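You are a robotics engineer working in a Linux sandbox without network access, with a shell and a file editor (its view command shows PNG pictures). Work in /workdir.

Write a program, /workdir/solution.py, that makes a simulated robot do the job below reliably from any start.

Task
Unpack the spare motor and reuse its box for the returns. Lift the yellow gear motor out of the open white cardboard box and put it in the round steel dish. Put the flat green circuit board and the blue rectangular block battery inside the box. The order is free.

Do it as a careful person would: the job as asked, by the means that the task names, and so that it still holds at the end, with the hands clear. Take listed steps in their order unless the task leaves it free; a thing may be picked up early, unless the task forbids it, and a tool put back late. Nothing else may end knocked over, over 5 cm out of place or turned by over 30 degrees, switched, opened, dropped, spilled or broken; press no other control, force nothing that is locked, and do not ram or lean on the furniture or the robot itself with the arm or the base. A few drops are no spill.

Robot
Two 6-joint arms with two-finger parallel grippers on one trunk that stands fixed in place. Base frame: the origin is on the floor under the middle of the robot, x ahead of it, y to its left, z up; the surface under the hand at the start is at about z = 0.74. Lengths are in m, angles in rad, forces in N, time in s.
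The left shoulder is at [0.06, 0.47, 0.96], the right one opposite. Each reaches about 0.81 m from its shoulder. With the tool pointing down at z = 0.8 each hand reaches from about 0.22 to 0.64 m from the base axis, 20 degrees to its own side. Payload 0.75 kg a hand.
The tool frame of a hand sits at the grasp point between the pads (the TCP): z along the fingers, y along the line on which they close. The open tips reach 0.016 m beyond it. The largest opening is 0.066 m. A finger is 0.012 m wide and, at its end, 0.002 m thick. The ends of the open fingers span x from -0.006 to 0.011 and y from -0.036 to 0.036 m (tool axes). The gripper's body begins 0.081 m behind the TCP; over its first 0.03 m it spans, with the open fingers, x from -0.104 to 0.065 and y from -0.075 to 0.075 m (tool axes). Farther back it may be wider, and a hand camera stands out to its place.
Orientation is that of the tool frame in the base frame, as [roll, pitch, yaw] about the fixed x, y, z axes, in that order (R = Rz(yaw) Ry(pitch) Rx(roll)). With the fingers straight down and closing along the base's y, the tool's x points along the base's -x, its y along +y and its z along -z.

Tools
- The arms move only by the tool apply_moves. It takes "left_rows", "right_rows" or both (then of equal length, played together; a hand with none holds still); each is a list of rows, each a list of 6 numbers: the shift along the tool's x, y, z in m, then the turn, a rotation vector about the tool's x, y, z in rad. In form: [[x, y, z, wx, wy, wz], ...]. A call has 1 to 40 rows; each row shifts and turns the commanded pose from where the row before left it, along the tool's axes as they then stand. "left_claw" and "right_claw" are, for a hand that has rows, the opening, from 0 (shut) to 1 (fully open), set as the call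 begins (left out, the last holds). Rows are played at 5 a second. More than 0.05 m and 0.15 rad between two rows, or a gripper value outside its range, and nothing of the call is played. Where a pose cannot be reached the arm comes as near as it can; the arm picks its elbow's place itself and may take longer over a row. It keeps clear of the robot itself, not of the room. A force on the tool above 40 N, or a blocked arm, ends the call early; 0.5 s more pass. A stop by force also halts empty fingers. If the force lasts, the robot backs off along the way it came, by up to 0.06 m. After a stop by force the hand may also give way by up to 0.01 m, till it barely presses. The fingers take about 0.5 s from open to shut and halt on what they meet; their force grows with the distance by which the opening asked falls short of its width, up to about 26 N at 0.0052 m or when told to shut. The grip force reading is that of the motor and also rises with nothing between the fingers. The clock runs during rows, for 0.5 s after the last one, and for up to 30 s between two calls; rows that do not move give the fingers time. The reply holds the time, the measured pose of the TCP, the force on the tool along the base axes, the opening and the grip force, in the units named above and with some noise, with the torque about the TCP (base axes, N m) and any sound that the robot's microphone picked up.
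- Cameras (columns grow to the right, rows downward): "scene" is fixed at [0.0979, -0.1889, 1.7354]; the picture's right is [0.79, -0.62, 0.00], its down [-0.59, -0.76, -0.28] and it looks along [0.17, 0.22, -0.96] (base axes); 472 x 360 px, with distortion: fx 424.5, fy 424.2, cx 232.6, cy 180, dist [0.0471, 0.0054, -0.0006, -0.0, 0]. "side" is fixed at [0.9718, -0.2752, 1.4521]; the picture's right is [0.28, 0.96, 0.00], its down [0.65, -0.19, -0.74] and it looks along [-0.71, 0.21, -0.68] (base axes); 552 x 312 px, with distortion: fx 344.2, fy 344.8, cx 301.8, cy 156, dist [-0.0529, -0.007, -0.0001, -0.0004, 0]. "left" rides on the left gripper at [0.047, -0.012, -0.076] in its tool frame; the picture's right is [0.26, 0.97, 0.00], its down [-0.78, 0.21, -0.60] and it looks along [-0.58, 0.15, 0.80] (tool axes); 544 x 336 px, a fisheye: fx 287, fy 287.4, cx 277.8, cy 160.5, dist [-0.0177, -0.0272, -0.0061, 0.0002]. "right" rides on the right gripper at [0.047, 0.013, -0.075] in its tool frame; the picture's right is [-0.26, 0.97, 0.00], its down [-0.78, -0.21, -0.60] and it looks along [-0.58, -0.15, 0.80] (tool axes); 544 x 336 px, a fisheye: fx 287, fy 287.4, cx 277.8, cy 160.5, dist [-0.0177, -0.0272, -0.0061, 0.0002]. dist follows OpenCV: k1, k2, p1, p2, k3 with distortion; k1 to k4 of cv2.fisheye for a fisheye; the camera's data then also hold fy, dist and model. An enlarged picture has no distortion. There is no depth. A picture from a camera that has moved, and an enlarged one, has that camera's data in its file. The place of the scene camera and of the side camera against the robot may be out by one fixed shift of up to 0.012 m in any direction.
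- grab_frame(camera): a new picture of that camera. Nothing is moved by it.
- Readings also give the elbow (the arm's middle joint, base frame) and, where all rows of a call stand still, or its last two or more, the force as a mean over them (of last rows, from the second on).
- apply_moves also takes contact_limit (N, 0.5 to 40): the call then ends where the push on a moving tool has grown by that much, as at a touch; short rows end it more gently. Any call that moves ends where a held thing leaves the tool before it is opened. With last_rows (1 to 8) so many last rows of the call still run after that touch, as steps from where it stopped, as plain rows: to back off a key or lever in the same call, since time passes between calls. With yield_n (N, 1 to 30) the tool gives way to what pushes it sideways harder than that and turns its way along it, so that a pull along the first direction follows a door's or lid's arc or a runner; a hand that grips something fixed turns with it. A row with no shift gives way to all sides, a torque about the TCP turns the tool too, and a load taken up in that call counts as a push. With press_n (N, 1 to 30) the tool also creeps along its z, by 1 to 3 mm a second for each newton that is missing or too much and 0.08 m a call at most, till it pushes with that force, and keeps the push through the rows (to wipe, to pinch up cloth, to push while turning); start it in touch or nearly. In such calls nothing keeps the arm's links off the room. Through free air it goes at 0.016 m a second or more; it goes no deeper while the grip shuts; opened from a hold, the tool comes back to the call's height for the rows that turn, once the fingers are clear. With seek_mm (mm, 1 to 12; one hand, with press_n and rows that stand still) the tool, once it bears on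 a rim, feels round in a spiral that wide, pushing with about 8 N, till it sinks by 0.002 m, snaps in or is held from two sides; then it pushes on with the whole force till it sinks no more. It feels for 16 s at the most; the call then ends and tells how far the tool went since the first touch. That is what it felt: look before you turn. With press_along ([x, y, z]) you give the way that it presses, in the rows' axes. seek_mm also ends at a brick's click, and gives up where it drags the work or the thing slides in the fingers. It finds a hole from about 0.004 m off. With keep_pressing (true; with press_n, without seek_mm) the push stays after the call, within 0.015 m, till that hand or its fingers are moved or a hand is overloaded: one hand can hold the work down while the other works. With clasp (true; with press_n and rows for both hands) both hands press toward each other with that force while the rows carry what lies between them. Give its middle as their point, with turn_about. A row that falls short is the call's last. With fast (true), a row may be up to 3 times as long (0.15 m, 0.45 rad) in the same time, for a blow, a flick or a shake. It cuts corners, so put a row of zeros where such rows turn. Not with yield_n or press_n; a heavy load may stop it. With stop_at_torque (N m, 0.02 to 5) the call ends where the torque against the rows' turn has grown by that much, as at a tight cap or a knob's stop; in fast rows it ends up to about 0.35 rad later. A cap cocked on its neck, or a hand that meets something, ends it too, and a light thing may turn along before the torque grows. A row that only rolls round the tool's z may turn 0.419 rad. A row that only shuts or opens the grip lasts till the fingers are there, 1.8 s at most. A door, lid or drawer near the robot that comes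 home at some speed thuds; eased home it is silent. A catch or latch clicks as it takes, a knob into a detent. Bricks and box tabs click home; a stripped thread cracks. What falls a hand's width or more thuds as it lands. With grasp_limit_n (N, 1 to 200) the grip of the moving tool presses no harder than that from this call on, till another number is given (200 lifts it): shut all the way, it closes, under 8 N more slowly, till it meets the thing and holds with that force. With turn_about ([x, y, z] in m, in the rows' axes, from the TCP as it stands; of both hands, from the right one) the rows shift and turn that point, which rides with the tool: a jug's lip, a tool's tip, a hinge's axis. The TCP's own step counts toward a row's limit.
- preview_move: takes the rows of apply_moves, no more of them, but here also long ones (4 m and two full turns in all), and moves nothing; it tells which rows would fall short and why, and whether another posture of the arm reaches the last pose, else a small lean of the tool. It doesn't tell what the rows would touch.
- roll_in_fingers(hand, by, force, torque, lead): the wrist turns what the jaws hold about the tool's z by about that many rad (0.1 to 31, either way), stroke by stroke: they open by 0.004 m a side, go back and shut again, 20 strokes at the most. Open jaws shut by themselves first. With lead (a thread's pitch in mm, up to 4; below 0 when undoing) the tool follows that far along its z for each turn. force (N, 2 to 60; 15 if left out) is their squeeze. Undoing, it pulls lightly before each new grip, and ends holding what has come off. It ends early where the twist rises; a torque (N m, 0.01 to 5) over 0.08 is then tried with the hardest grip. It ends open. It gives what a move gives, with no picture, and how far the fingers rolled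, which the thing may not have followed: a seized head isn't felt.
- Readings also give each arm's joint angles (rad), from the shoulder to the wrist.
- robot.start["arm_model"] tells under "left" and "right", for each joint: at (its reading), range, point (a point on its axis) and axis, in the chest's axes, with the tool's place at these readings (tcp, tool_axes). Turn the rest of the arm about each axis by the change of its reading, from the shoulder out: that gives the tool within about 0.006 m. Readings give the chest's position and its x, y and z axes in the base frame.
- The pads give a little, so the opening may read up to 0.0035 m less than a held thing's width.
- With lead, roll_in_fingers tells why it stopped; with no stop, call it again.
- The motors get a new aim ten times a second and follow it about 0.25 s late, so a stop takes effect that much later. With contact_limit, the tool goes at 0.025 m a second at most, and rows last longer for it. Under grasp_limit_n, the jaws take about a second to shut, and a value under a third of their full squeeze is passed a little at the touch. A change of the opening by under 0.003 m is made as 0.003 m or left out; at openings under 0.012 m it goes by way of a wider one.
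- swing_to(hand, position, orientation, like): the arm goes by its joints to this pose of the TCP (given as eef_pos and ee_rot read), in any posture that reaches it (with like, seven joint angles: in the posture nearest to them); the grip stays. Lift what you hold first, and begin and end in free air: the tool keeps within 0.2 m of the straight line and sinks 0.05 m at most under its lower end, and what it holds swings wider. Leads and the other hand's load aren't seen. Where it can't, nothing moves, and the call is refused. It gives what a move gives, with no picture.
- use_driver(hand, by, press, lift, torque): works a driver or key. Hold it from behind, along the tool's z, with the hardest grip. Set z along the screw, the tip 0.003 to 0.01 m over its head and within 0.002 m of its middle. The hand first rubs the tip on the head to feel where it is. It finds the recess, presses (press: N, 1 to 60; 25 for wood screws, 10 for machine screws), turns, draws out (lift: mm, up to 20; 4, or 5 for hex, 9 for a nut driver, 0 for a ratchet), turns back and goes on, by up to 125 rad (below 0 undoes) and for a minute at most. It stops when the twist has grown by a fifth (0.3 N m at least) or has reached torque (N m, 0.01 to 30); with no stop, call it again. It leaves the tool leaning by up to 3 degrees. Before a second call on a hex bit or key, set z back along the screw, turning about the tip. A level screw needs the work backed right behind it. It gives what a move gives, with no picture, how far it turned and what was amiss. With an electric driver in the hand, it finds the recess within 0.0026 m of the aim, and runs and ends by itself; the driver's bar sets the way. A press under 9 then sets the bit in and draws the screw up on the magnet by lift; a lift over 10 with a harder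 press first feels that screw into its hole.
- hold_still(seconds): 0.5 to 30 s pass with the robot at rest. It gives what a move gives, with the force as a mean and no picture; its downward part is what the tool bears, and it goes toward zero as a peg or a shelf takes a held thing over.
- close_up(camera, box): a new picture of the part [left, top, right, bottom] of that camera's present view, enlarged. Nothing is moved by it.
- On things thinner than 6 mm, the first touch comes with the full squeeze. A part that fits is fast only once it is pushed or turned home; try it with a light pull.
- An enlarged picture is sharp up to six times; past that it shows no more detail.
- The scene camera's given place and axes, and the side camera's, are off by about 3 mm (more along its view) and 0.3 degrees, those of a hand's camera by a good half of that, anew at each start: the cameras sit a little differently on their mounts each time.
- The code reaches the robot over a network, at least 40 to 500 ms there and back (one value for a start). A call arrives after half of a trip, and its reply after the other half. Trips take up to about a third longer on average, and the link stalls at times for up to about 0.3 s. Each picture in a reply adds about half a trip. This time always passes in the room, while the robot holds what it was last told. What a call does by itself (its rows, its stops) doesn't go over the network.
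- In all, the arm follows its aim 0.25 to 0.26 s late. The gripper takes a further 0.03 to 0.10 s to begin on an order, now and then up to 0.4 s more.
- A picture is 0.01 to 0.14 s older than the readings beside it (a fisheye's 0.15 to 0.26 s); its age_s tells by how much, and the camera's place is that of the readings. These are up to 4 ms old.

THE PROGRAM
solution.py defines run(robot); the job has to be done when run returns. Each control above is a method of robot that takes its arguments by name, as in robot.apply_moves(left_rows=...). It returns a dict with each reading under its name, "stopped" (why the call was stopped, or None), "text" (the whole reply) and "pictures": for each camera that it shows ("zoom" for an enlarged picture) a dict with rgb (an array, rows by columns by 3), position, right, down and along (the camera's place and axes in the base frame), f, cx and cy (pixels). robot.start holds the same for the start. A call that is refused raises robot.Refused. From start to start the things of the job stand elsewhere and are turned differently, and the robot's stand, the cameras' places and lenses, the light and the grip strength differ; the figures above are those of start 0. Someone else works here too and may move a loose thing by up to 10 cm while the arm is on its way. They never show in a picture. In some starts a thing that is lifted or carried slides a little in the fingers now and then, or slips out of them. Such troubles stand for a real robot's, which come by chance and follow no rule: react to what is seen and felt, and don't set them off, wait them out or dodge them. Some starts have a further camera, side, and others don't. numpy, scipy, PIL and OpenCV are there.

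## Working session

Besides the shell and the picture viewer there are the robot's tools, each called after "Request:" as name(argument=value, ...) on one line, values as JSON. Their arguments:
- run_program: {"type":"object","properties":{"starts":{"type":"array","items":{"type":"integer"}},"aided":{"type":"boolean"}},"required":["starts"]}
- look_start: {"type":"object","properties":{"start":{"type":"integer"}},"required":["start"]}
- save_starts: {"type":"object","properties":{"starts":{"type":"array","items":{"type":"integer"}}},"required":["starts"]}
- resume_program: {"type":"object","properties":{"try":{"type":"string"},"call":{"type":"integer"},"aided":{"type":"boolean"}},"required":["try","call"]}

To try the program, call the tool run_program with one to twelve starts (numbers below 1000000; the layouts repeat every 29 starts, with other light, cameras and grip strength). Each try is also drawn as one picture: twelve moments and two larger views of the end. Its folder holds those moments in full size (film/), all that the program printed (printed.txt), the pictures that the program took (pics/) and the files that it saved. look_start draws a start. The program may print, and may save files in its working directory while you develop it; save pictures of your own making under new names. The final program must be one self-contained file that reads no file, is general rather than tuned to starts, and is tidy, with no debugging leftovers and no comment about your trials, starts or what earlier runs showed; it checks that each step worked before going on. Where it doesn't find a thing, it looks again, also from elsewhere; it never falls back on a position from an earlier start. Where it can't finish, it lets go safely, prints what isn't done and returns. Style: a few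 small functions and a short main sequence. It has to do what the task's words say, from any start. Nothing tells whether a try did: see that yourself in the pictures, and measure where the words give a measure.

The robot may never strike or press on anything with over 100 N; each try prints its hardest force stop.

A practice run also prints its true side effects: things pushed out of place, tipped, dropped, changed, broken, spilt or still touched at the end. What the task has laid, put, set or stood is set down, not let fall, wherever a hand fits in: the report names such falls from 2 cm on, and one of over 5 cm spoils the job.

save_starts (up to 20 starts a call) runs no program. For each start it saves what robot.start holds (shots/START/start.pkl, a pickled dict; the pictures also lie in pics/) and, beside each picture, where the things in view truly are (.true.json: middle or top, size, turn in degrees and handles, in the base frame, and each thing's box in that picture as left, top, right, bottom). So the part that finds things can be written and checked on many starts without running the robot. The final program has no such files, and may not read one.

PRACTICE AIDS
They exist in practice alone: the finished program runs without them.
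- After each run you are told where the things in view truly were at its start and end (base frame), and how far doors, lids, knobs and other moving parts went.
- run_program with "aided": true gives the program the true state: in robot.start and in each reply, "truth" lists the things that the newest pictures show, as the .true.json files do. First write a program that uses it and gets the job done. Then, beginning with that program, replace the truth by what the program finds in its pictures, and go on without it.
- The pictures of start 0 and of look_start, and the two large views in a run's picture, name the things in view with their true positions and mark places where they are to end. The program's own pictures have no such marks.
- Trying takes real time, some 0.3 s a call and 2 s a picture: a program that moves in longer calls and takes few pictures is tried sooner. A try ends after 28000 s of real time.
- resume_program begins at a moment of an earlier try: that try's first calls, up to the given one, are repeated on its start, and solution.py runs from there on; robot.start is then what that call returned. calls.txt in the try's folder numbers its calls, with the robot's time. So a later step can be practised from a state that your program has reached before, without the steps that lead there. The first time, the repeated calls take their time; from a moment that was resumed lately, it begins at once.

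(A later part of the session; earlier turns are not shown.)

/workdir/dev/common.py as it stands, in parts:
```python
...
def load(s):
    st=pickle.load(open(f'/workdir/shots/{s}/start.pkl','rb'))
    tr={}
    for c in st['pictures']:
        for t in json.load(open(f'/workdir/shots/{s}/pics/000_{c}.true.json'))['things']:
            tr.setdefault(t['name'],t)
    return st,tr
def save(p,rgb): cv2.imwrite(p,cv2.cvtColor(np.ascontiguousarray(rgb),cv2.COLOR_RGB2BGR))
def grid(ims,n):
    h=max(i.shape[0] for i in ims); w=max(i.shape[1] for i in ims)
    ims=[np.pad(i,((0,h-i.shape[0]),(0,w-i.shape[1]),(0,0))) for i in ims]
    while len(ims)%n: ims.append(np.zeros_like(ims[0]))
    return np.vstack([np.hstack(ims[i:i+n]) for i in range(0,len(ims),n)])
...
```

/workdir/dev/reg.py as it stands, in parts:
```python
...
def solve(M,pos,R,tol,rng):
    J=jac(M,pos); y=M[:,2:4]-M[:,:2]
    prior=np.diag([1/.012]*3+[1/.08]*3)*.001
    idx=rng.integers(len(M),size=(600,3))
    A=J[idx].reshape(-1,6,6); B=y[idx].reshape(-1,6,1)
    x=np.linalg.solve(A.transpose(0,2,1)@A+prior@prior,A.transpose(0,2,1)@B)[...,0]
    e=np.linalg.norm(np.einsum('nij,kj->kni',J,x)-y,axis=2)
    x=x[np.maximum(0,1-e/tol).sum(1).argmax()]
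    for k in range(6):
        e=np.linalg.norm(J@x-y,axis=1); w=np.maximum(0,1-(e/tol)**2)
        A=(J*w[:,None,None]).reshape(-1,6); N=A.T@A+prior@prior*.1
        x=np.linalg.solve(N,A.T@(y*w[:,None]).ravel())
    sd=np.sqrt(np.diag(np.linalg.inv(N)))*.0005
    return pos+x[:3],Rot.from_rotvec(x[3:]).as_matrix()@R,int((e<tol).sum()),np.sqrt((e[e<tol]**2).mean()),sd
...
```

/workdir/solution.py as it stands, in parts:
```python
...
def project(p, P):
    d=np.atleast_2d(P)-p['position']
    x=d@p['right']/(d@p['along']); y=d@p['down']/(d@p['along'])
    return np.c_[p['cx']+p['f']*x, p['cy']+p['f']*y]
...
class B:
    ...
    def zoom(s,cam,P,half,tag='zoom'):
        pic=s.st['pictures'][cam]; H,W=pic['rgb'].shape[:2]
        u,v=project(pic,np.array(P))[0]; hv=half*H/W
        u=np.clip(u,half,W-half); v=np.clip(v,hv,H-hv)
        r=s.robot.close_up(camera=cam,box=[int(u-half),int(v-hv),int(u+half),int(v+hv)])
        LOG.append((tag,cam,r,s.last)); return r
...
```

View /workdir/dev/h.png

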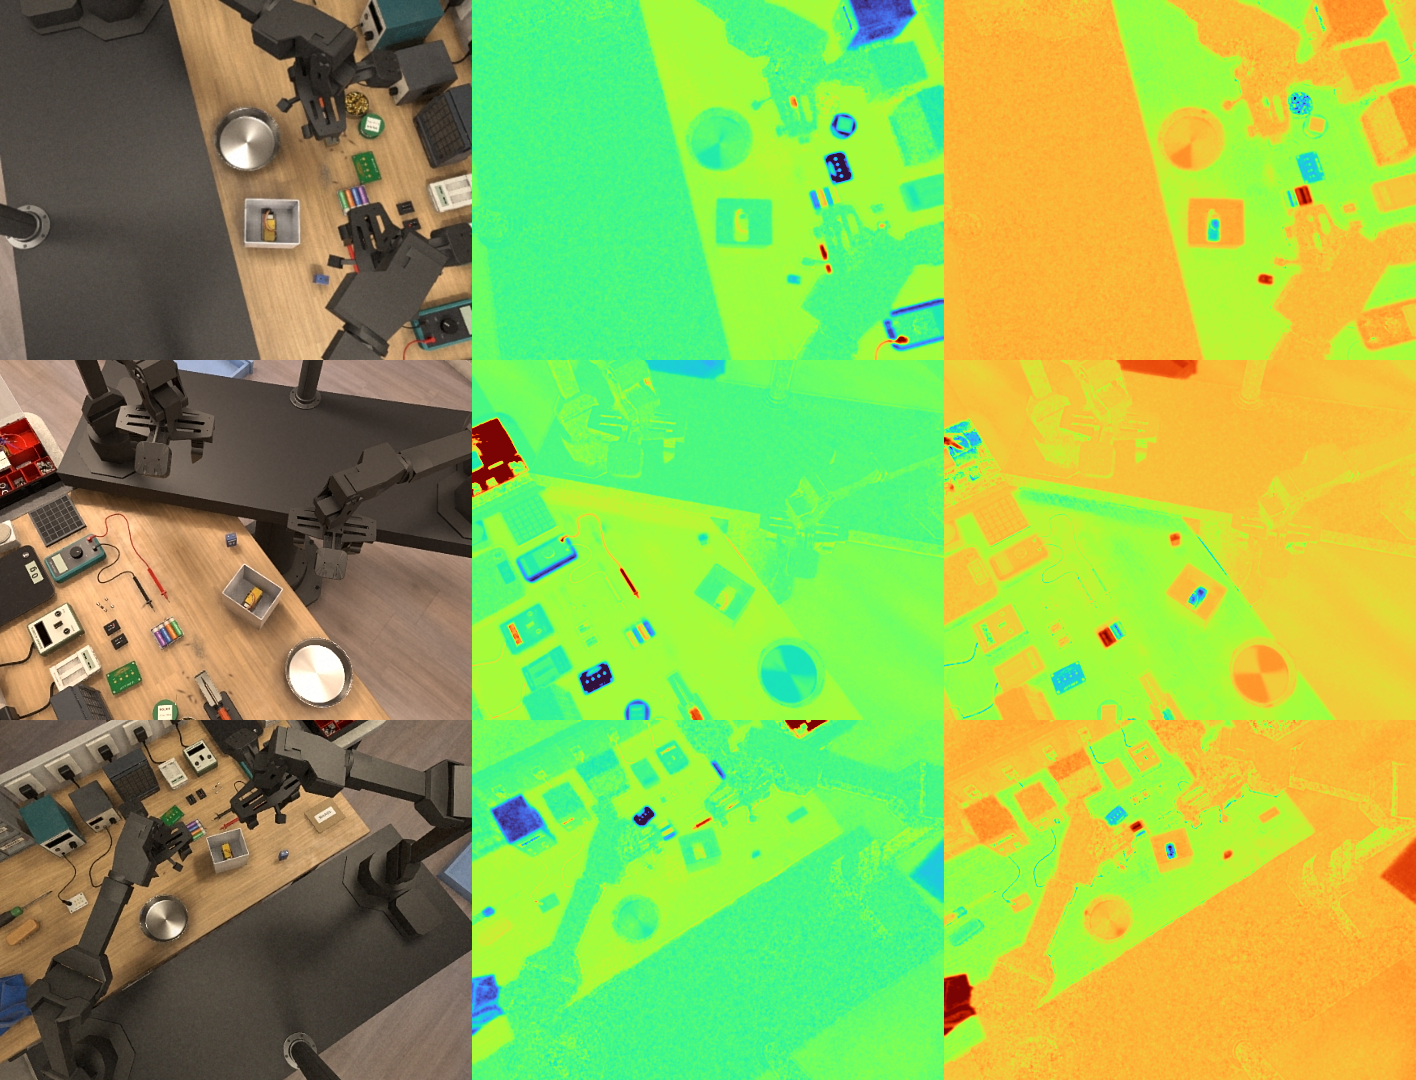

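```bash
cd /workdir/dev
cat > p1_see.py <<'EOF'
import cv2
import numpy as np
from scipy.ndimage import map_coordinates
from scipy.spatial.transform import Rotation

TABLE = 0.74
AREA = np.array([[0.10, -0.62], [0.80, 0.62]])  # the part of the bench that is mapped
CELL = 0.001                                    # side of a map cell
UP = np.array([0.0, 0.0, 1.0])
RANDOM = np.random.default_rng(0)


# ---------------------------------------------------------------- geometry

def frame(position=(0, 0, 0), turn=(0, 0, 0)):
    """A pose as a 4x4 matrix, from a position and a rotation vector (or stacks of them)."""
    position, turn = np.broadcast_arrays(np.asarray(position, float), np.asarray(turn, float))
    pose = np.zeros(position.shape[:-1] + (4, 4))
    pose[..., :3, :3] = Rotation.from_rotvec(turn.copy()).as_matrix()
    pose[..., :3, 3] = position
    pose[..., 3, 3] = 1
    return pose


def apply(pose, points):
    return points @ np.swapaxes(pose[..., :3, :3], -1, -2) + pose[..., None, :3, 3]


def turn_of(matrix):
    return Rotation.from_matrix(matrix[:3, :3]).as_rotvec()


def nudged(pose, twist):
    """The pose shifted and turned about its own origin, both along the base's axes."""
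    moved = frame(turn=twist[3:]) @ pose
    moved[:3, 3] = pose[:3, 3] + twist[:3]
    return moved


def twist_between(a, b):
    return np.r_[b[:3, 3] - a[:3, 3], turn_of(b[:3, :3] @ a[:3, :3].T)]


def heading(vector):
    return np.arctan2(vector[1], vector[0])


def wrap(angle, period=2 * np.pi):
    return (angle + period / 2) % period - period / 2


def hand_pose(position, yaw, tilt=0.0, roll=0.0):
    """Fingers down, the camera looking toward yaw, the tips tilted that way and rolled sideways."""
    return frame(position, UP * yaw) @ frame(turn=(0, np.pi - tilt, 0)) @ frame(turn=(roll, 0, 0))


def block(size, middle=(0, 0, 0)):
    signs = np.array([[x, y, z] for x in (-1, 1) for y in (-1, 1) for z in (-1, 1)])
    return signs * np.asarray(size) / 2 + middle


def finger(width, side):
    """Corners of one finger in the tool frame."""
    sections = ((0.016, -0.005, 0.009, 0.002), (-0.028, -0.020, 0.024, 0.022),
                (-0.045, -0.026, 0.029, 0.026), (-0.072, -0.026, 0.029, 0.026))
    return np.array([[x, side * (width / 2 + y), z]
                     for z, low, high, thick in sections for x in (low, high) for y in (0, thick)])


# ---------------------------------------------------------------- pictures

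def blur(image, sigma):
    return cv2.GaussianBlur(image, (0, 0), sigma)


def ramp(values, low, high):
    return np.clip((values - low) / (high - low), 0, 1)


class View:
    """A picture without distortion, with the camera's pose and colours measured against the wood."""

    def __init__(self, rgb, seen, lens, pose):
        self.rgb, self.seen, self.lens, self.pose = rgb, seen.astype(np.float32), lens, pose
        log = np.log(blur(rgb.astype(np.float32), 0.7) + 6)
        red, blue, light = log[..., 0] - log[..., 1], log[..., 2] - log[..., 1], log[..., 1]
        wood = seen & (abs(red - 0.25) < 0.2) & (abs(blue + 0.45) < 0.25) & (light > 4.2)
        if wood.sum() < 500:
            usual = (0.21, -0.35, 5.0)
        else:
            usual = [np.median(channel[wood]) for channel in (red, blue, light)]
        self.red, self.blue, self.light = red - usual[0], blue - usual[1], light - usual[2]
        self.wood = ramp(np.hypot(self.red / 1.5, self.blue), 0.17, 0.11) * ramp(self.light, -1.3, -1.0)

    def project(self, points):
        local = (points - self.pose[:3, 3]) @ self.pose[:3, :3]
        return self.lens[0] * local[..., :2] / np.maximum(local[..., 2:], 0.003) + self.lens[1:]

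    def sample(self, image, points):
        pixels = self.project(points)
        return map_coordinates(image, [pixels[..., 1], pixels[..., 0]], order=1)

    def plan(self, image, z=TABLE, low=AREA[0], high=AREA[1], cell=CELL):
        """The image as it falls on the level z; rows run along x, columns along y."""
        x, y = (np.arange(round((b - a) / cell)) * cell + a for a, b in zip(low, high))
        points = np.stack(np.broadcast_arrays(x[:, None], y, z), -1)
        pixels = np.clip(self.project(points), -9, 9999).astype(np.float32)
        return cv2.remap(image.astype(np.float32), pixels[..., 0], pixels[..., 1], cv2.INTER_LINEAR)

    def hide(self, points, margin=7):
        """Marks what lies behind the solid with these corners as not seen."""
        hull = cv2.convexHull(np.clip(self.project(points), -9999, 9999).astype(np.int32))
        cv2.fillConvexPoly(self.seen, hull, 0)
        cv2.polylines(self.seen, [hull], True, 0, 2 * margin)


def camera_pose(picture):
    axes = np.c_[picture["right"], picture["down"], picture["along"]]
    return frame(picture["position"], Rotation.from_matrix(axes).as_rotvec())


def fisheye_view(picture):
    lens = np.array([picture["f"], 340.0, 240.0])
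    source = np.array([[picture["f"], 0, picture["cx"]], [0, picture["fy"], picture["cy"]], [0, 0, 1]])
    target = np.array([[lens[0], 0, lens[1]], [0, lens[0], lens[2]], [0, 0, 1]])
    u, v = cv2.fisheye.initUndistortRectifyMap(source, np.array(picture["dist"], float), np.eye(3),
                                               target, (680, 480), cv2.CV_32FC1)
    rows, columns = picture["rgb"].shape[:2]
    seen = (u > 2) & (u < columns - 3) & (v > 2) & (v < rows - 3) & (np.hypot(u - picture["cx"], v - picture["cy"]) < 272)
    rgb = cv2.remap(picture["rgb"], u, v, cv2.INTER_CUBIC, borderMode=cv2.BORDER_REPLICATE)
    return View(rgb, seen, lens, camera_pose(picture))


def scene_view(robot):
    """A sharp picture of the bench, joined from close-ups of the scene camera."""
    whole = robot.start["pictures"]["scene"]
    rows, columns = whole["rgb"].shape[:2]
    pose = camera_pose(whole)
    parts = int(np.ceil(1050 * (pose[2, 3] - TABLE) / whole["f"]))
    lens = np.array([whole["f"], whole["cx"], whole["cy"]]) * parts
    size = (columns * parts, rows * parts)
    local = (np.mgrid[0.22:0.69:0.02, -0.48:0.53:0.02, TABLE:1:1].reshape(3, -1).T - pose[:3, 3]) @ pose[:3, :3]
    wanted = (lens[0] * local[:, :2] / local[:, 2:] + lens[1:]) // (columns, rows)
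    rgb, seen = np.zeros(size[::-1] + (3,), np.uint8), np.zeros(size[::-1], bool)
    for i, j in np.unique(wanted[((wanted >= 0) & (wanted < parts)).all(1)], axis=0):
        box = np.array([i * columns, j * rows, (i + 1) * columns, (j + 1) * rows]) / parts + (-4, -3, 4, 3)
        box = np.clip(box, 0, (columns, rows) * 2).astype(int)
        tile = robot.close_up(camera="scene", box=box.tolist())["pictures"]["zoom"]
        scale = lens[0] / tile["f"]
        warp = np.array([[scale, 0, lens[1] - scale * tile["cx"]], [0, scale, lens[2] - scale * tile["cy"]]])
        inside = cv2.warpAffine(np.ones(tile["rgb"].shape[:2], np.float32), warp, size) > 0.999
        rgb[inside] = cv2.warpAffine(tile["rgb"], warp, size)[inside]
        seen |= inside
    return View(rgb, seen, lens, pose)


# ---------------------------------------------------------------- where a hand camera truly is

def grain(view, low=AREA[0], high=AREA[1]):
    """The wood's grain in plan, at an even contrast, and where there is any."""
    light = view.plan(view.light + view.blue / 2, TABLE, low, high)
    bare = (view.plan(view.wood * view.seen, TABLE, low, high) > 0.3) & (blur(abs(light - blur(light, 2.5)), 1) < 0.07)
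    bare = cv2.erode(bare.astype(np.float32), np.ones((5, 5)))
    fine = (light - blur(light * bare, 2.5) / (blur(bare, 2.5) + 1e-4)) * bare
    fine /= np.sqrt(blur(fine * fine, 8) / (blur(bare, 8) + 1e-3)) + 0.003
    return np.clip(fine, -2.5, 2.5), bare


def match_grain(view, table, search, half, stride):
    """Places where patches of the view's grain seem to lie, and how far off the table's map has them."""
    height = view.pose[2, 3] - TABLE
    middle = (view.pose[:2, 3] + 0.6 * height * view.pose[:2, 2] - AREA[0]) / CELL
    span = min(1.5 * height + 0.05, 0.3) / CELL
    low, high = (np.clip(middle + s, search, np.array(table.shape) - search).astype(int) for s in (-span, span))
    found = []
    if min(high - low) > 2 * half:
        fine, bare = grain(view, AREA[0] + low * CELL, AREA[0] + high * CELL)
        for i in range(half, fine.shape[0] - half, stride):
            for j in range(half, fine.shape[1] - half, stride):
                patch = np.s_[i - half:i + half + 1, j - half:j + half + 1]
                if bare[patch].mean() < 0.6:
                    continue
                (x, y), wide = low + (i, j), half + search
                fit = cv2.matchTemplate(table[x - wide:x + wide + 1, y - wide:y + wide + 1], fine[patch], cv2.TM_CCORR)
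                a, b = np.unravel_index(fit.argmax(), fit.shape)
                strong = fit[a, b] > 0.25 * np.sqrt((fine[patch] ** 2).sum() * fine[patch].size)
                if strong and min(a, b) > 0 and max(a, b) < 2 * search:
                    found.append([x, y, a - search + vertex(fit[a - 1:a + 2, b]), b - search + vertex(fit[a, b - 1:b + 2])])
    found = np.reshape(found, (-1, 4)) * CELL
    return np.c_[found[:, :2] + AREA[0], np.full(len(found), TABLE)], found[:, 2:]


def vertex(three):
    return (three[0] - three[2]) / (2 * (three[0] + three[2] - 2 * three[1]) - 1e-9)


def solve_camera(pose, places, shifts, tolerance):
    """The camera pose that explains most of the shifts, their number, and the pose's information matrix."""
    if len(places) < 8:
        return pose, 0, None
    rays = places - pose[:3, 3]
    moves = [np.broadcast_to(axis, rays.shape) for axis in np.eye(3)] + [np.cross(axis, rays) for axis in np.eye(3)]
    slopes = np.stack([move[:, :2] - rays[:, :2] * move[:, 2:] / rays[:, 2:] for move in moves], -1)
    prior = np.diag([0.08] * 3 + [0.012] * 3) ** 2
    picks = RANDOM.integers(len(places), size=(600, 3))
    a, b = slopes[picks].reshape(-1, 6, 6).transpose(0, 2, 1), shifts[picks].reshape(-1, 6, 1)
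    guesses = np.linalg.solve(a @ a.transpose(0, 2, 1) + prior, a @ b)[..., 0]
    misses = np.linalg.norm(np.einsum("nij,kj->kni", slopes, guesses) - shifts, axis=2)
    twist = guesses[np.maximum(0, tolerance - misses).sum(1).argmax()]
    for _ in range(6):
        weights = np.maximum(0, 1 - ((slopes @ twist - shifts) ** 2).sum(1) / tolerance ** 2)
        a = (slopes * weights[:, None, None]).reshape(-1, 6)
        twist = np.linalg.solve(a.T @ a + prior / 10, a.T @ (shifts * weights[:, None]).ravel())
    return nudged(pose, twist), int((weights > 0).sum()), (a.T @ a + prior / 10) / 0.0015 ** 2


def register(view, table, roughly_known):
    """Corrects the view's pose by the wood's grain. Returns how sure that is, or None if it failed."""
    expected, tries = view.pose, []
    for yaw in (0,) if roughly_known else (0, 0.08, -0.08):
        view.pose = nudged(expected, np.r_[0, 0, 0, UP * yaw])
        matches = match_grain(view, table, 14 if roughly_known else 50, 18, 16)
        tries.append(solve_camera(view.pose, *matches, 0.004))
    view.pose = max(tries, key=lambda result: result[1])[0]
    for search, tolerance in ((9, 0.002), (4, 0.0012)):
        places, shifts = match_grain(view, table, search, 14, 9)
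        view.pose, count, information = solve_camera(view.pose, places, shifts, tolerance)
    if count < max(30, 0.5 * len(places)):
        view.pose = expected
        return None
    return information
EOF
cat > p3_arm.py <<'EOF'


# ---------------------------------------------------------------- an arm

class Stopped(Exception):
    """A move ended early."""


class Arm:
    """One arm. All poses are true ones; the error of its readings is learnt from what its camera sees."""

    REACH = 0.598
    # How large the errors may be: joint zeros, sag of shoulder and elbow, the map's place,
    # and the camera's place on the hand.
    SPREAD = np.r_[0.02, 0.01, 0.015, 0.06, 0.02, 0.03, 0.04, 0.04, 0.008, 0.008, 0.002, [0.005] * 3,
                   [0.0018] * 3, [0.003] * 3]

    def __init__(self, robot, side):
        model = robot.start["arm_model"][side]
        shoulder, elbow, wrist = np.array(model["point"])[[1, 3, 5]]
        self.robot, self.side, self.reading = robot, side, robot.start
        self.shoulder = shoulder + robot.start["chest position"]
        self.upper, self.fore, self.hand = np.linalg.norm(np.diff([shoulder, elbow, wrist, model["tcp"]], axis=0), axis=1)
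        self.errors, self.rest = np.zeros(len(self.SPREAD)), np.zeros(6)
        self.normal, self.evidence = np.diag(self.SPREAD ** -2.0), np.zeros(len(self.SPREAD))
        self.looks = 0

    @property
    def width(self):
        return self.reading[self.side + "_grip_width"]

    @property
    def read_pose(self):
        turn = Rotation.from_euler("xyz", self.reading[self.side + "_ee_rot"]).as_rotvec()
        return frame(self.reading[self.side + "_eef_pos"], turn)

    @property
    def pose(self):
        return nudged(self.read_pose, self.offset(self.read_pose))

    def wrist(self, pose):
        return pose[:3, 3] - self.hand * pose[:3, 2]

    def slopes(self, pose):
        """How each of the errors shifts and turns the hand at this pose."""
        tcp, wrist = pose[:3, 3], self.wrist(pose)
        out = wrist - self.shoulder
        span = min(np.linalg.norm(out), self.upper + self.fore)
        across = np.cross(UP, out) / np.hypot(*out[:2])
        lift = np.arccos(min(1, (self.upper ** 2 + span ** 2 - self.fore ** 2) / (2 * self.upper * span)))
        elbow = self.shoulder + Rotation.from_rotvec(-lift * across).apply(out) * self.upper / np.linalg.norm(out)
        fore = (wrist - elbow) / np.linalg.norm(wrist - elbow)
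        bend = np.cross(fore, pose[:3, 2])
        axes = np.array([UP, across, across, fore, bend / (np.linalg.norm(bend) + 1e-6), pose[:3, 2]])
        joints = np.r_[np.cross(axes, tcp - [self.shoulder, self.shoulder, elbow, wrist, wrist, wrist]).T, axes.T]
        sag = joints[:, 1:3] * [np.hypot(*out[:2]), np.hypot(*(wrist - elbow)[:2])]
        return np.c_[joints, sag, np.eye(6), np.kron(np.eye(2), pose[:3, :3])]

    def offset(self, read):
        return self.slopes(read)[:, :-6] @ self.errors[:-6] + self.rest

    def as_read(self, pose):
        read = pose
        for _ in range(3):
            read = nudged(pose, -self.offset(read))
        return read

    def stretch(self, pose):
        return np.linalg.norm(self.wrist(self.as_read(pose)) - self.shoulder)

    def leaning(self, pose):
        """The pose, with the fingers leaning outward if that is needed to reach it."""
        across = np.cross(pose[:3, 3] - self.shoulder, UP)
        for _ in range(50):
            if self.stretch(pose) <= self.REACH:
                break
            pose = nudged(pose, np.r_[0, 0, 0, 0.015 * across / np.linalg.norm(across)])
        return pose

    def look(self, table, load=None):
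        """A view from the hand camera; it also refines what is known of the arm's errors."""
        picture = self.robot.grab_frame(camera=self.side)["pictures"][self.side]
        view, read = fisheye_view(picture), self.read_pose
        mount, slopes = np.linalg.inv(read) @ view.pose, self.slopes(read)
        view.pose = nudged(read, slopes @ self.errors + self.rest) @ mount
        for solid in [finger(self.width, -1), finger(self.width, 1)] + ([] if load is None else [load]):
            view.hide(apply(self.pose, solid))
        information = register(view, table, self.looks > 1)
        if information is not None:
            measured = twist_between(read, view.pose @ np.linalg.inv(mount))
            lever = np.eye(6)
            lever[:3, 3:] = np.cross(np.eye(3), read[:3, 3] - view.pose[:3, 3]).T
            noise = lever @ np.linalg.inv(information) @ lever.T + np.diag([0.0002] * 3 + [0.0007] * 3) ** 2
            unmodelled = np.diag([0.0005] * 3 + [0.0015] * 3) ** 2
            weight = np.linalg.inv(noise + unmodelled)
            self.normal += slopes.T @ weight @ slopes
            self.evidence += slopes.T @ weight @ measured
            self.errors = np.linalg.solve(self.normal, self.evidence)
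            self.rest = unmodelled @ weight @ (measured - slopes @ self.errors)
            self.looks += 1
        return view

    def play(self, poses, still=0, **options):
        """Plays the steps from the present reading through these poses (as read)."""
        path = [self.read_pose] + poses
        steps = [np.linalg.inv(a) @ b for a, b in zip(path, path[1:])]
        rows = [np.r_[step[:3, 3], turn_of(step)].tolist() for step in steps] + [[0.0] * 6] * still
        for first in range(0, len(rows), 40):
            self.reading = self.robot.apply_moves(**{self.side + "_rows": rows[first:first + 40]}, **options)
            if self.reading["stopped"]:
                raise Stopped(self.reading["stopped"])

    def grip(self, width, **options):
        self.play([], 3, **{self.side + "_claw": min(width / 0.066, 1.0)}, **options)

    def step(self, goal, pace=0.03, **options):
        """One move on a straight line for the wrist; the hand turns the way that its last joint allows."""
        ends = [self.read_pose, self.as_read(goal)]
        wrists = [self.wrist(pose) for pose in ends]
        outward = [heading(wrist - self.shoulder) for wrist in wrists]
        yaws = [out + wrap(heading(pose[:3, 1]) - np.pi / 2 - out) for pose, out in zip(ends, outward)]
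        leans = [turn_of(frame(turn=-UP * yaw) @ pose @ hand_pose((0, 0, 0), 0).T) for pose, yaw in zip(ends, yaws)]
        turning = abs(yaws[1] - yaws[0]) + np.linalg.norm(leans[1] - leans[0])
        length = np.linalg.norm(wrists[1] - wrists[0]) + self.hand * np.linalg.norm(leans[1] - leans[0])
        poses = []
        for part in np.linspace(0, 1, int(max(length / pace, turning / 0.13)) + 2)[1:]:
            wrist, yaw, lean = (a + part * (b - a) for a, b in (wrists, yaws, leans))
            pose = frame(wrist, UP * yaw) @ frame(turn=lean) @ hand_pose((0, 0, 0), 0)
            poses.append(pose @ frame((0, 0, self.hand)))
        self.play(poses, **options)

    def miss(self, goal):
        twist = twist_between(self.pose, goal)
        return max(np.linalg.norm(twist[:3]), 0.07 * np.linalg.norm(twist[3:]))

    def move(self, goal, within=0.006, tries=4, **options):
        """Steps to the goal till the friction's lag is made up."""
        for _ in range(tries):
            self.step(goal, **options)
            if self.miss(goal) < within:
                break
EOF
cat > rec.py <<'EOF'


# ---- development recorder
import pickle as _pk, time as _tm
np.set_printoptions(precision=4, suppress=True, linewidth=170)
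_LOG = []; _F = None
def dbg(*a):
    global _F
    _F = _F or open('dbg.txt', 'w'); print(*a, file=_F); _F.flush()
class _Rec:
    def __init__(s, r): s.r = r; s.start = r.start; s.Refused = r.Refused; _LOG.append(('start', {}, r.start))
    def __getattr__(s, n):
        def f(**k):
            out = getattr(s.r, n)(**k); _LOG.append((n, k, out))
            odd = [l for l in out['text'].split('\n') if n == 'apply_moves' and not l.startswith(('left_', 'right_', 't:', 'chest', 'left joints', 'right joints'))]
            if odd or out['stopped']: dbg('  call', len(_LOG) - 1, out['stopped'], odd)
            return out
        return f
_run = run
def run(robot):
    t = _tm.time()
    try: _run(_Rec(robot))
    finally:
        dbg('real time', round(_tm.time() - t), 'calls', len(_LOG)); _pk.dump(_LOG, open('log.pkl', 'wb'))
EOF
cat > mk.sh <<'EOF'
#!/bin/sh
cd /workdir/dev; cat p1_see.py p2_find.py p3_arm.py "$@" rec.py > ../solution.py; python3 -m py_compile ../solution.py && rm -rf ../__pycache__
EOF
chmod +x mk.sh; touch p2_find.py
cat > exp_a.py <<'EOF'


def run(robot):
    arms=[Arm(robot,s) for s in ('left','right')]
    tr={t['name']:t for t in robot.start['truth']}
    for a in arms: a.move(hand_pose((.25,a.shoulder[1],1.08),0),tries=1)
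    scene=scene_view(robot); table=grain(scene)[0]
    cv2.imwrite('scene.png',scene.rgb[...,::-1])
    def show(a,g,tag=''):
        t=twist_between(g,a.pose); dbg(tag,'miss',np.round(t[:3]*1e3,1),np.round(np.degrees(t[3:]),2),a.reading[a.side+'_ft_force'],a.width,a.reading[a.side+'_finger_force'])
    def look(a):
        p=a.pose; n=a.looks; v=a.look(table); t=twist_between(p,a.pose)
        dbg('look',len(_LOG)-1,a.looks>n,np.round(t[:3]*1e3,1),np.round(np.degrees(t[3:]),2),'shift',a.errors[8:11]*1e3,'mount',a.errors[-6:-3]*1e3); return v
    a=arms[1]
    for yaw in (-.6,.7,2.0):
        a.move(hand_pose((.33,-.2,.92),yaw),tries=1); look(a)
    shift=a.errors[8:11]*[1,1,0]
    b=tr['spares box']; c=np.array(b['centre'])+shift
    out=heading(c-a.shoulder); yaw=out+wrap(np.radians(b['yaw'])+np.pi/2-out,np.pi)
    a.grip(.066)
    g=hand_pose((c[0],c[1],.9),yaw)@frame((.035,0,0)); a.move(g); show(a,g); look(a)
    a.grip(.036)
    for z in (.9,.88,.87,.86,.86,.86,.85,.84,.83,.82,.81,.8,.79,.78):
        g=hand_pose((c[0],c[1],z),yaw); a.step(g,pace=.01); show(a,g,z)
        if z in (.87,.84,.81,.78): look(a)
    for w in (.044,.048,.052,.056,.060,.066):
        a.grip(w); show(a,g,w)
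    look(a)
    a.grip(.036); a.grip(0); show(a,g,'shut'); look(a)
    for z in (.8,.82,.84,.86,.9):
        g=hand_pose((c[0],c[1],z),yaw); a.step(g,pace=.01); show(a,g,z)
    look(a)
EOF
./mk.sh exp_a.py
```

```text
(no output)
```

Request:
run_program(starts=[4], aided=true)

```text
start 4: the program crashed; ended at 76 s after 52 calls; force stops 0; side effects: gear motor was dropped, not set down; gear motor was let fall 9 cm into its place; picture: runs/006_start4/film.png
truly, at the start (base frame, m): gear motor middle [0.27, -0.114, 0.766], turned -16.0 degrees; parts dish top [0.272, 0.09, 0.754], turned -129.0 degrees; blinker kit board middle [0.52, -0.035, 0.746], turned -90.0 degrees; spares box middle [0.268, -0.111, 0.788], turned -16.0 degrees; block battery middle [0.343, -0.247, 0.764], turned -23.0 degrees; steel parts dish middle [0.272, 0.09, 0.761], turned -129.0 degrees; soldering iron middle [0.456, 0.136, 0.78], turned -90.0 degrees; motor axle middle [0.276, -0.136, 0.763], turned to -0.0 degrees (shut 0.0, open 360.0); iron stand middle [0.455, 0.122, 0.763], turned -90.0 degrees; red probe middle [0.428, -0.215, 0.745], turned -90.0 degrees; green rechargeable cell middle [0.446, -0.1, 0.748], turned -90.0 degrees; foam pad middle [0.268, -0.111, 0.748], turned -16.0 degrees; orange rechargeable cell middle [0.461, -0.1, 0.748], turned -90.0 degrees; black probe middle [0.47, -0.215, 0.745], turned -90.0 degrees; blue rechargeable cell middle [0.476, -0.1, 0.748], turned -90.0 degrees; cell tray middle [0.47, -0.1, 0.744], turned -90.0 degrees
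truly, at the end (base frame, m): gear motor middle [0.233, -0.092, 0.754], turned -11.0 degrees; parts dish top [0.272, 0.09, 0.754], turned -129.0 degrees; blinker kit board middle [0.52, -0.035, 0.746], turned -90.0 degrees; spares box middle [0.267, -0.111, 0.788], turned -16.0 degrees; block battery middle [0.343, -0.247, 0.764], turned -23.0 degrees; motor axle middle [0.241, -0.114, 0.751], turned to -0.0 degrees (shut 0.0, open 360.0); foam pad middle [0.267, -0.111, 0.748], turned -16.0 degrees; green rechargeable cell middle [0.446, -0.1, 0.748], turned -90.0 degrees; orange rechargeable cell middle [0.461, -0.1, 0.748], turned -90.0 degrees; red probe middle [0.428, -0.215, 0.745], turned -90.0 degrees; steel parts dish middle [0.272, 0.09, 0.761], turned -129.0 degrees; cell tray middle [0.47, -0.1, 0.744], turned -90.0 degrees; blue rechargeable cell middle [0.476, -0.1, 0.748], turned -90.0 degrees; purple rechargeable cell middle [0.491, -0.1, 0.748], turned -90.0 degrees; black probe middle [0.47, -0.215, 0.745], turned -90.0 degrees; unmarked spare chip middle [0.575, -0.145, 0.75], turned -90.0 degrees
truly, parts that move: motor axle turns from 0 (shut) to 360 (open) degrees: -0 at the start, -0 to -0 on the way, -0 at the end; meter dial turns from 0 (shut) to 270 (open) degrees: 0 at the start, 0 to 0 on the way, 0 at the end
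Traceback (most recent call last):
  File "solution.py", line 426, in run
    try: _run(_Rec(robot))
         ~~~~^^^^^^^^^^^^^
  File "solution.py", line 403, in run
    g=hand_pose((c[0],c[1],z),yaw); a.step(g,pace=.01); show(a,g,z)
                                    ~~~~~~^^^^^^^^^^^^
  File "solution.py", line 361, in step
    self.play(poses, **options)
    ~~~~~~~~~^^^^^^^^^^^^^^^^^^
  File "solution.py", line 342, in play
    raise Stopped(self.reading["stopped"])
<run_path>.Stopped: stopped in row 4 (right hand): the held thing left the tool; the commanded pose is now the measured one
```

```bash
cd /workdir; cat runs/*_start4/dbg.txt
```

```text
look 10 True [0.4 5.  1.6] [-0.14  0.12 -1.16] shift [0.3931 5.1153 0.3022] mount [ 0.1271  0.2244 -0.2467]
look 12 True [ 0.6  1.2 -0.5] [ 0.11  0.08 -0.02] shift [0.9436 5.7119 0.3073] mount [-0.2161 -0.9781 -0.242 ]
look 14 True [ 0.9 -0.   0.3] [ 0.02  0.1  -0.01] shift [1.964  5.6059 0.3221] mount [ 0.4787 -1.137  -0.2222]
 miss [-0.9 -1.6 -1.1] [-0.43  0.13 -0.1 ] [-3.4, -6.6, 1.9] 0.0661 0.1
look 18 True [-0.2  0.5 -0.2] [-0.02 -0.03  0.04] shift [0.5259 6.1602 0.3073] mount [ 0.4389 -1.1327 -0.2169]
0.9 miss [ 0.9 -1.1 -1.7] [-0.08 -0.06  0.06] [-6.9, -13.5, -2.1] 0.036 0.0
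0.88 miss [1.4 3.4 3.6] [ 0.28 -0.22 -0.06] [2.6, 1.4, 4.7] 0.036 0.0
0.87 miss [-1.4  0.7 -0. ] [0.09 0.18 0.05] [0.6, 3.0, 5.4] 0.036 0.2
look 23 True [-0.1  0.5  0.1] [-0.05 -0.02 -0.03] shift [-0.2512  6.1901  0.1368] mount [ 0.3667 -1.1093 -0.0485]
0.86 miss [-0.3  0.2  0.2] [0.04 0.16 0.02] [0.1, 2.0, 6.1] 0.036 0.1
0.86 miss [-0.1 -1.1 -1.7] [-0.01 -0.01  0.13] [1.7, 4.4, 4.7] 0.036 0.1
0.86 miss [-0.1 -1.  -1.9] [-0.02 -0.07 -0.22] [-1.8, -3.6, 1.8] 0.036 0.1
0.85 miss [0.3 0.  2.6] [-0.01 -0.01 -0.22] [0.0, -0.2, 5.8] 0.036 0.0
0.84 miss [1.  1.  1.1] [ 0.12 -0.17 -0.23] [1.8, 3.0, 6.2] 0.036 0.1
look 29 True [-0.1 -0.1  0.2] [ 0.04 -0.    0.05] shift [-0.1708  6.1302  0.0009] mount [ 0.3375 -1.1019  0.068 ]
0.83 miss [ 0.2  0.1 -0.2] [-0.2   0.05  0.06] [2.6, 3.0, 5.2] 0.036 0.0
0.82 miss [-0.2  0.2 -0.6] [-0.21  0.04  0.05] [1.9, 2.5, 5.5] 0.036 0.1
0.81 miss [-0.4 -0.   1.5] [ 0.18 -0.06 -0.01] [2.1, 3.0, 6.5] 0.036 0.0
look 33 False [0. 0. 0.] [0. 0. 0.] shift [-0.1708  6.1302  0.0009] mount [ 0.3375 -1.1019  0.068 ]
0.8 miss [-0.4  0.2 -0.7] [ 0.17 -0.06 -0.01] [1.6, 2.1, 6.5] 0.036 0.1
0.79 miss [-0.8 -0.3 -0.1] [ 0.17 -0.06 -0.01] [0.9, 3.3, 6.2] 0.036 0.1
0.78 miss [-2.1 -2.6 -1.9] [-0.67  0.35  0.04] [-3.5, -5.0, 5.5] 0.036 0.1
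look 37 False [0. 0. 0.] [0. 0. 0.] shift [-0.1708  6.1302  0.0009] mount [ 0.3375 -1.1019  0.068 ]
0.044 miss [-1.6 -2.6 -2.3] [-0.83  0.2   0.04] [-0.3, -3.4, -1.3] 0.0441 0.0
0.048 miss [-2.5 -2.7 -2.1] [-0.84  0.4  -0.07] [-3.0, -4.9, -1.2] 0.0481 0.0
0.052 miss [-2.3 -2.7 -2. ] [-0.89  0.22 -0.07] [-1.3, -3.5, -1.4] 0.0519 0.0
0.056 miss [-2.5 -2.7 -1.8] [-0.95  0.43 -0.07] [-2.3, -5.1, 0.3] 0.0522 0.0
0.06 miss [-2.5 -2.5 -1.7] [-0.97  0.36 -0.07] [-0.6, -1.7, -0.2] 0.0525 0.0
0.066 miss [-2.7 -2.  -1.4] [-1.03  0.57 -0.19] [-2.0, -3.4, -0.2] 0.0525 0.1
look 44 False [0. 0. 0.] [0. 0. 0.] shift [-0.1708  6.1302  0.0009] mount [ 0.3375 -1.1019  0.068 ]
shut miss [-2.6 -2.  -1.7] [-0.92  0.54 -0.07] [-0.8, -1.5, -0.9] 0.027 30.2
look 47 False [0. 0. 0.] [0. 0. 0.] shift [-0.1708  6.1302  0.0009] mount [ 0.3375 -1.1019  0.068 ]
0.8 miss [ -2.3  -4.3 -16.5] [-1.24  0.86  0.44] [0.0, 1.0, -9.5] 0.027 30.1
0.82 miss [-0.3 -2.2 -0.9] [-0.45  0.23  0.17] [-1.4, -1.1, -9.8] 0.027 30.2
0.84 miss [ 0.6 -0.8 -0.4] [ 0.05 -0.14 -0.17] [0.8, -2.0, -10.1] 0.027 29.7
0.86 miss [ 0.3 -0.8 -0.2] [ 0.33  0.02 -0.33] [-0.2, -1.2, -10.1] 0.027 30.3
  call 52 stopped in row 4 (right hand): the held thing left the tool; the commanded pose is now the measured one ['stopped in row 4 (right hand): the held thing left the tool; the commanded pose is now the measured one']
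real time 102 calls 53
```

```bash
cd /workdir/dev; python3 -c "
from common import *
L=pickle.load(open('../runs/006_start4/log.pkl','rb'))
ims=[L[i][2]['pictures']['right']['rgb'] for i in (18,23,33,37,44,47)]
ims=[cv2.resize(i[:230,90:470],None,fx=1.5,fy=1.5,interpolation=cv2.INTER_CUBIC) for i in ims]
sc=cv2.imread('../runs/006_start4/scene.png')[...,::-1]; print(sc.shape)
save('h.png',np.vstack([grid(ims,3),grid([cv2.resize(sc,(570,435),interpolation=cv2.INTER_AREA),cv2.resize(sc[520:760,650:965],(570,435),interpolation=cv2.INTER_CUBIC),np.zeros((435,570,3),np.uint8)],3)]))
print(L[52][2]['text'])
"
```

```text
(1080, 1416, 3)
t: 76.1
left_eef_pos: [0.2473, 0.4719, 1.0781]
left_ee_rot: [-3.117, 0.007, -3.134]
left_ft_force: [1.5, -0.2, 3.5]
left_moment: [-0.04, 0.32, 0.02]
left_grip_width: 0.0661
left_finger_force: 0.0
left_joint angles: [-0.037, -0.572, 0.0, 2.032, 0.024, 1.676, -0.028]
left_elbow: [-0.052, 0.466, 1.2451]
right_eef_pos: [0.2701, -0.1121, 0.8886]
right_ee_rot: [-3.135, 0.002, -1.833]
right_ft_force: [-1.0, -2.6, -0.6]
right_moment: [0.19, 0.01, 0.0]
right_grip_width: 0.0
right_finger_force: 23.5
right_joint angles: [1.044, 0.311, 0.0, 1.742, -0.007, 1.086, -0.264]
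right_elbow: [0.1351, -0.3421, 1.227]
right joints allow a turn about the tool's z of: [3.316, -2.793]
chest position: [0.0, 0.0001, 0.96]
chest axes: [[1.0, 0.0, 0.0], [0.0, 1.0, 0.0], [0.0, 0.0, 1.0]]
stopped in row 4 (right hand): the held thing left the tool; the commanded pose is now the measured one
```

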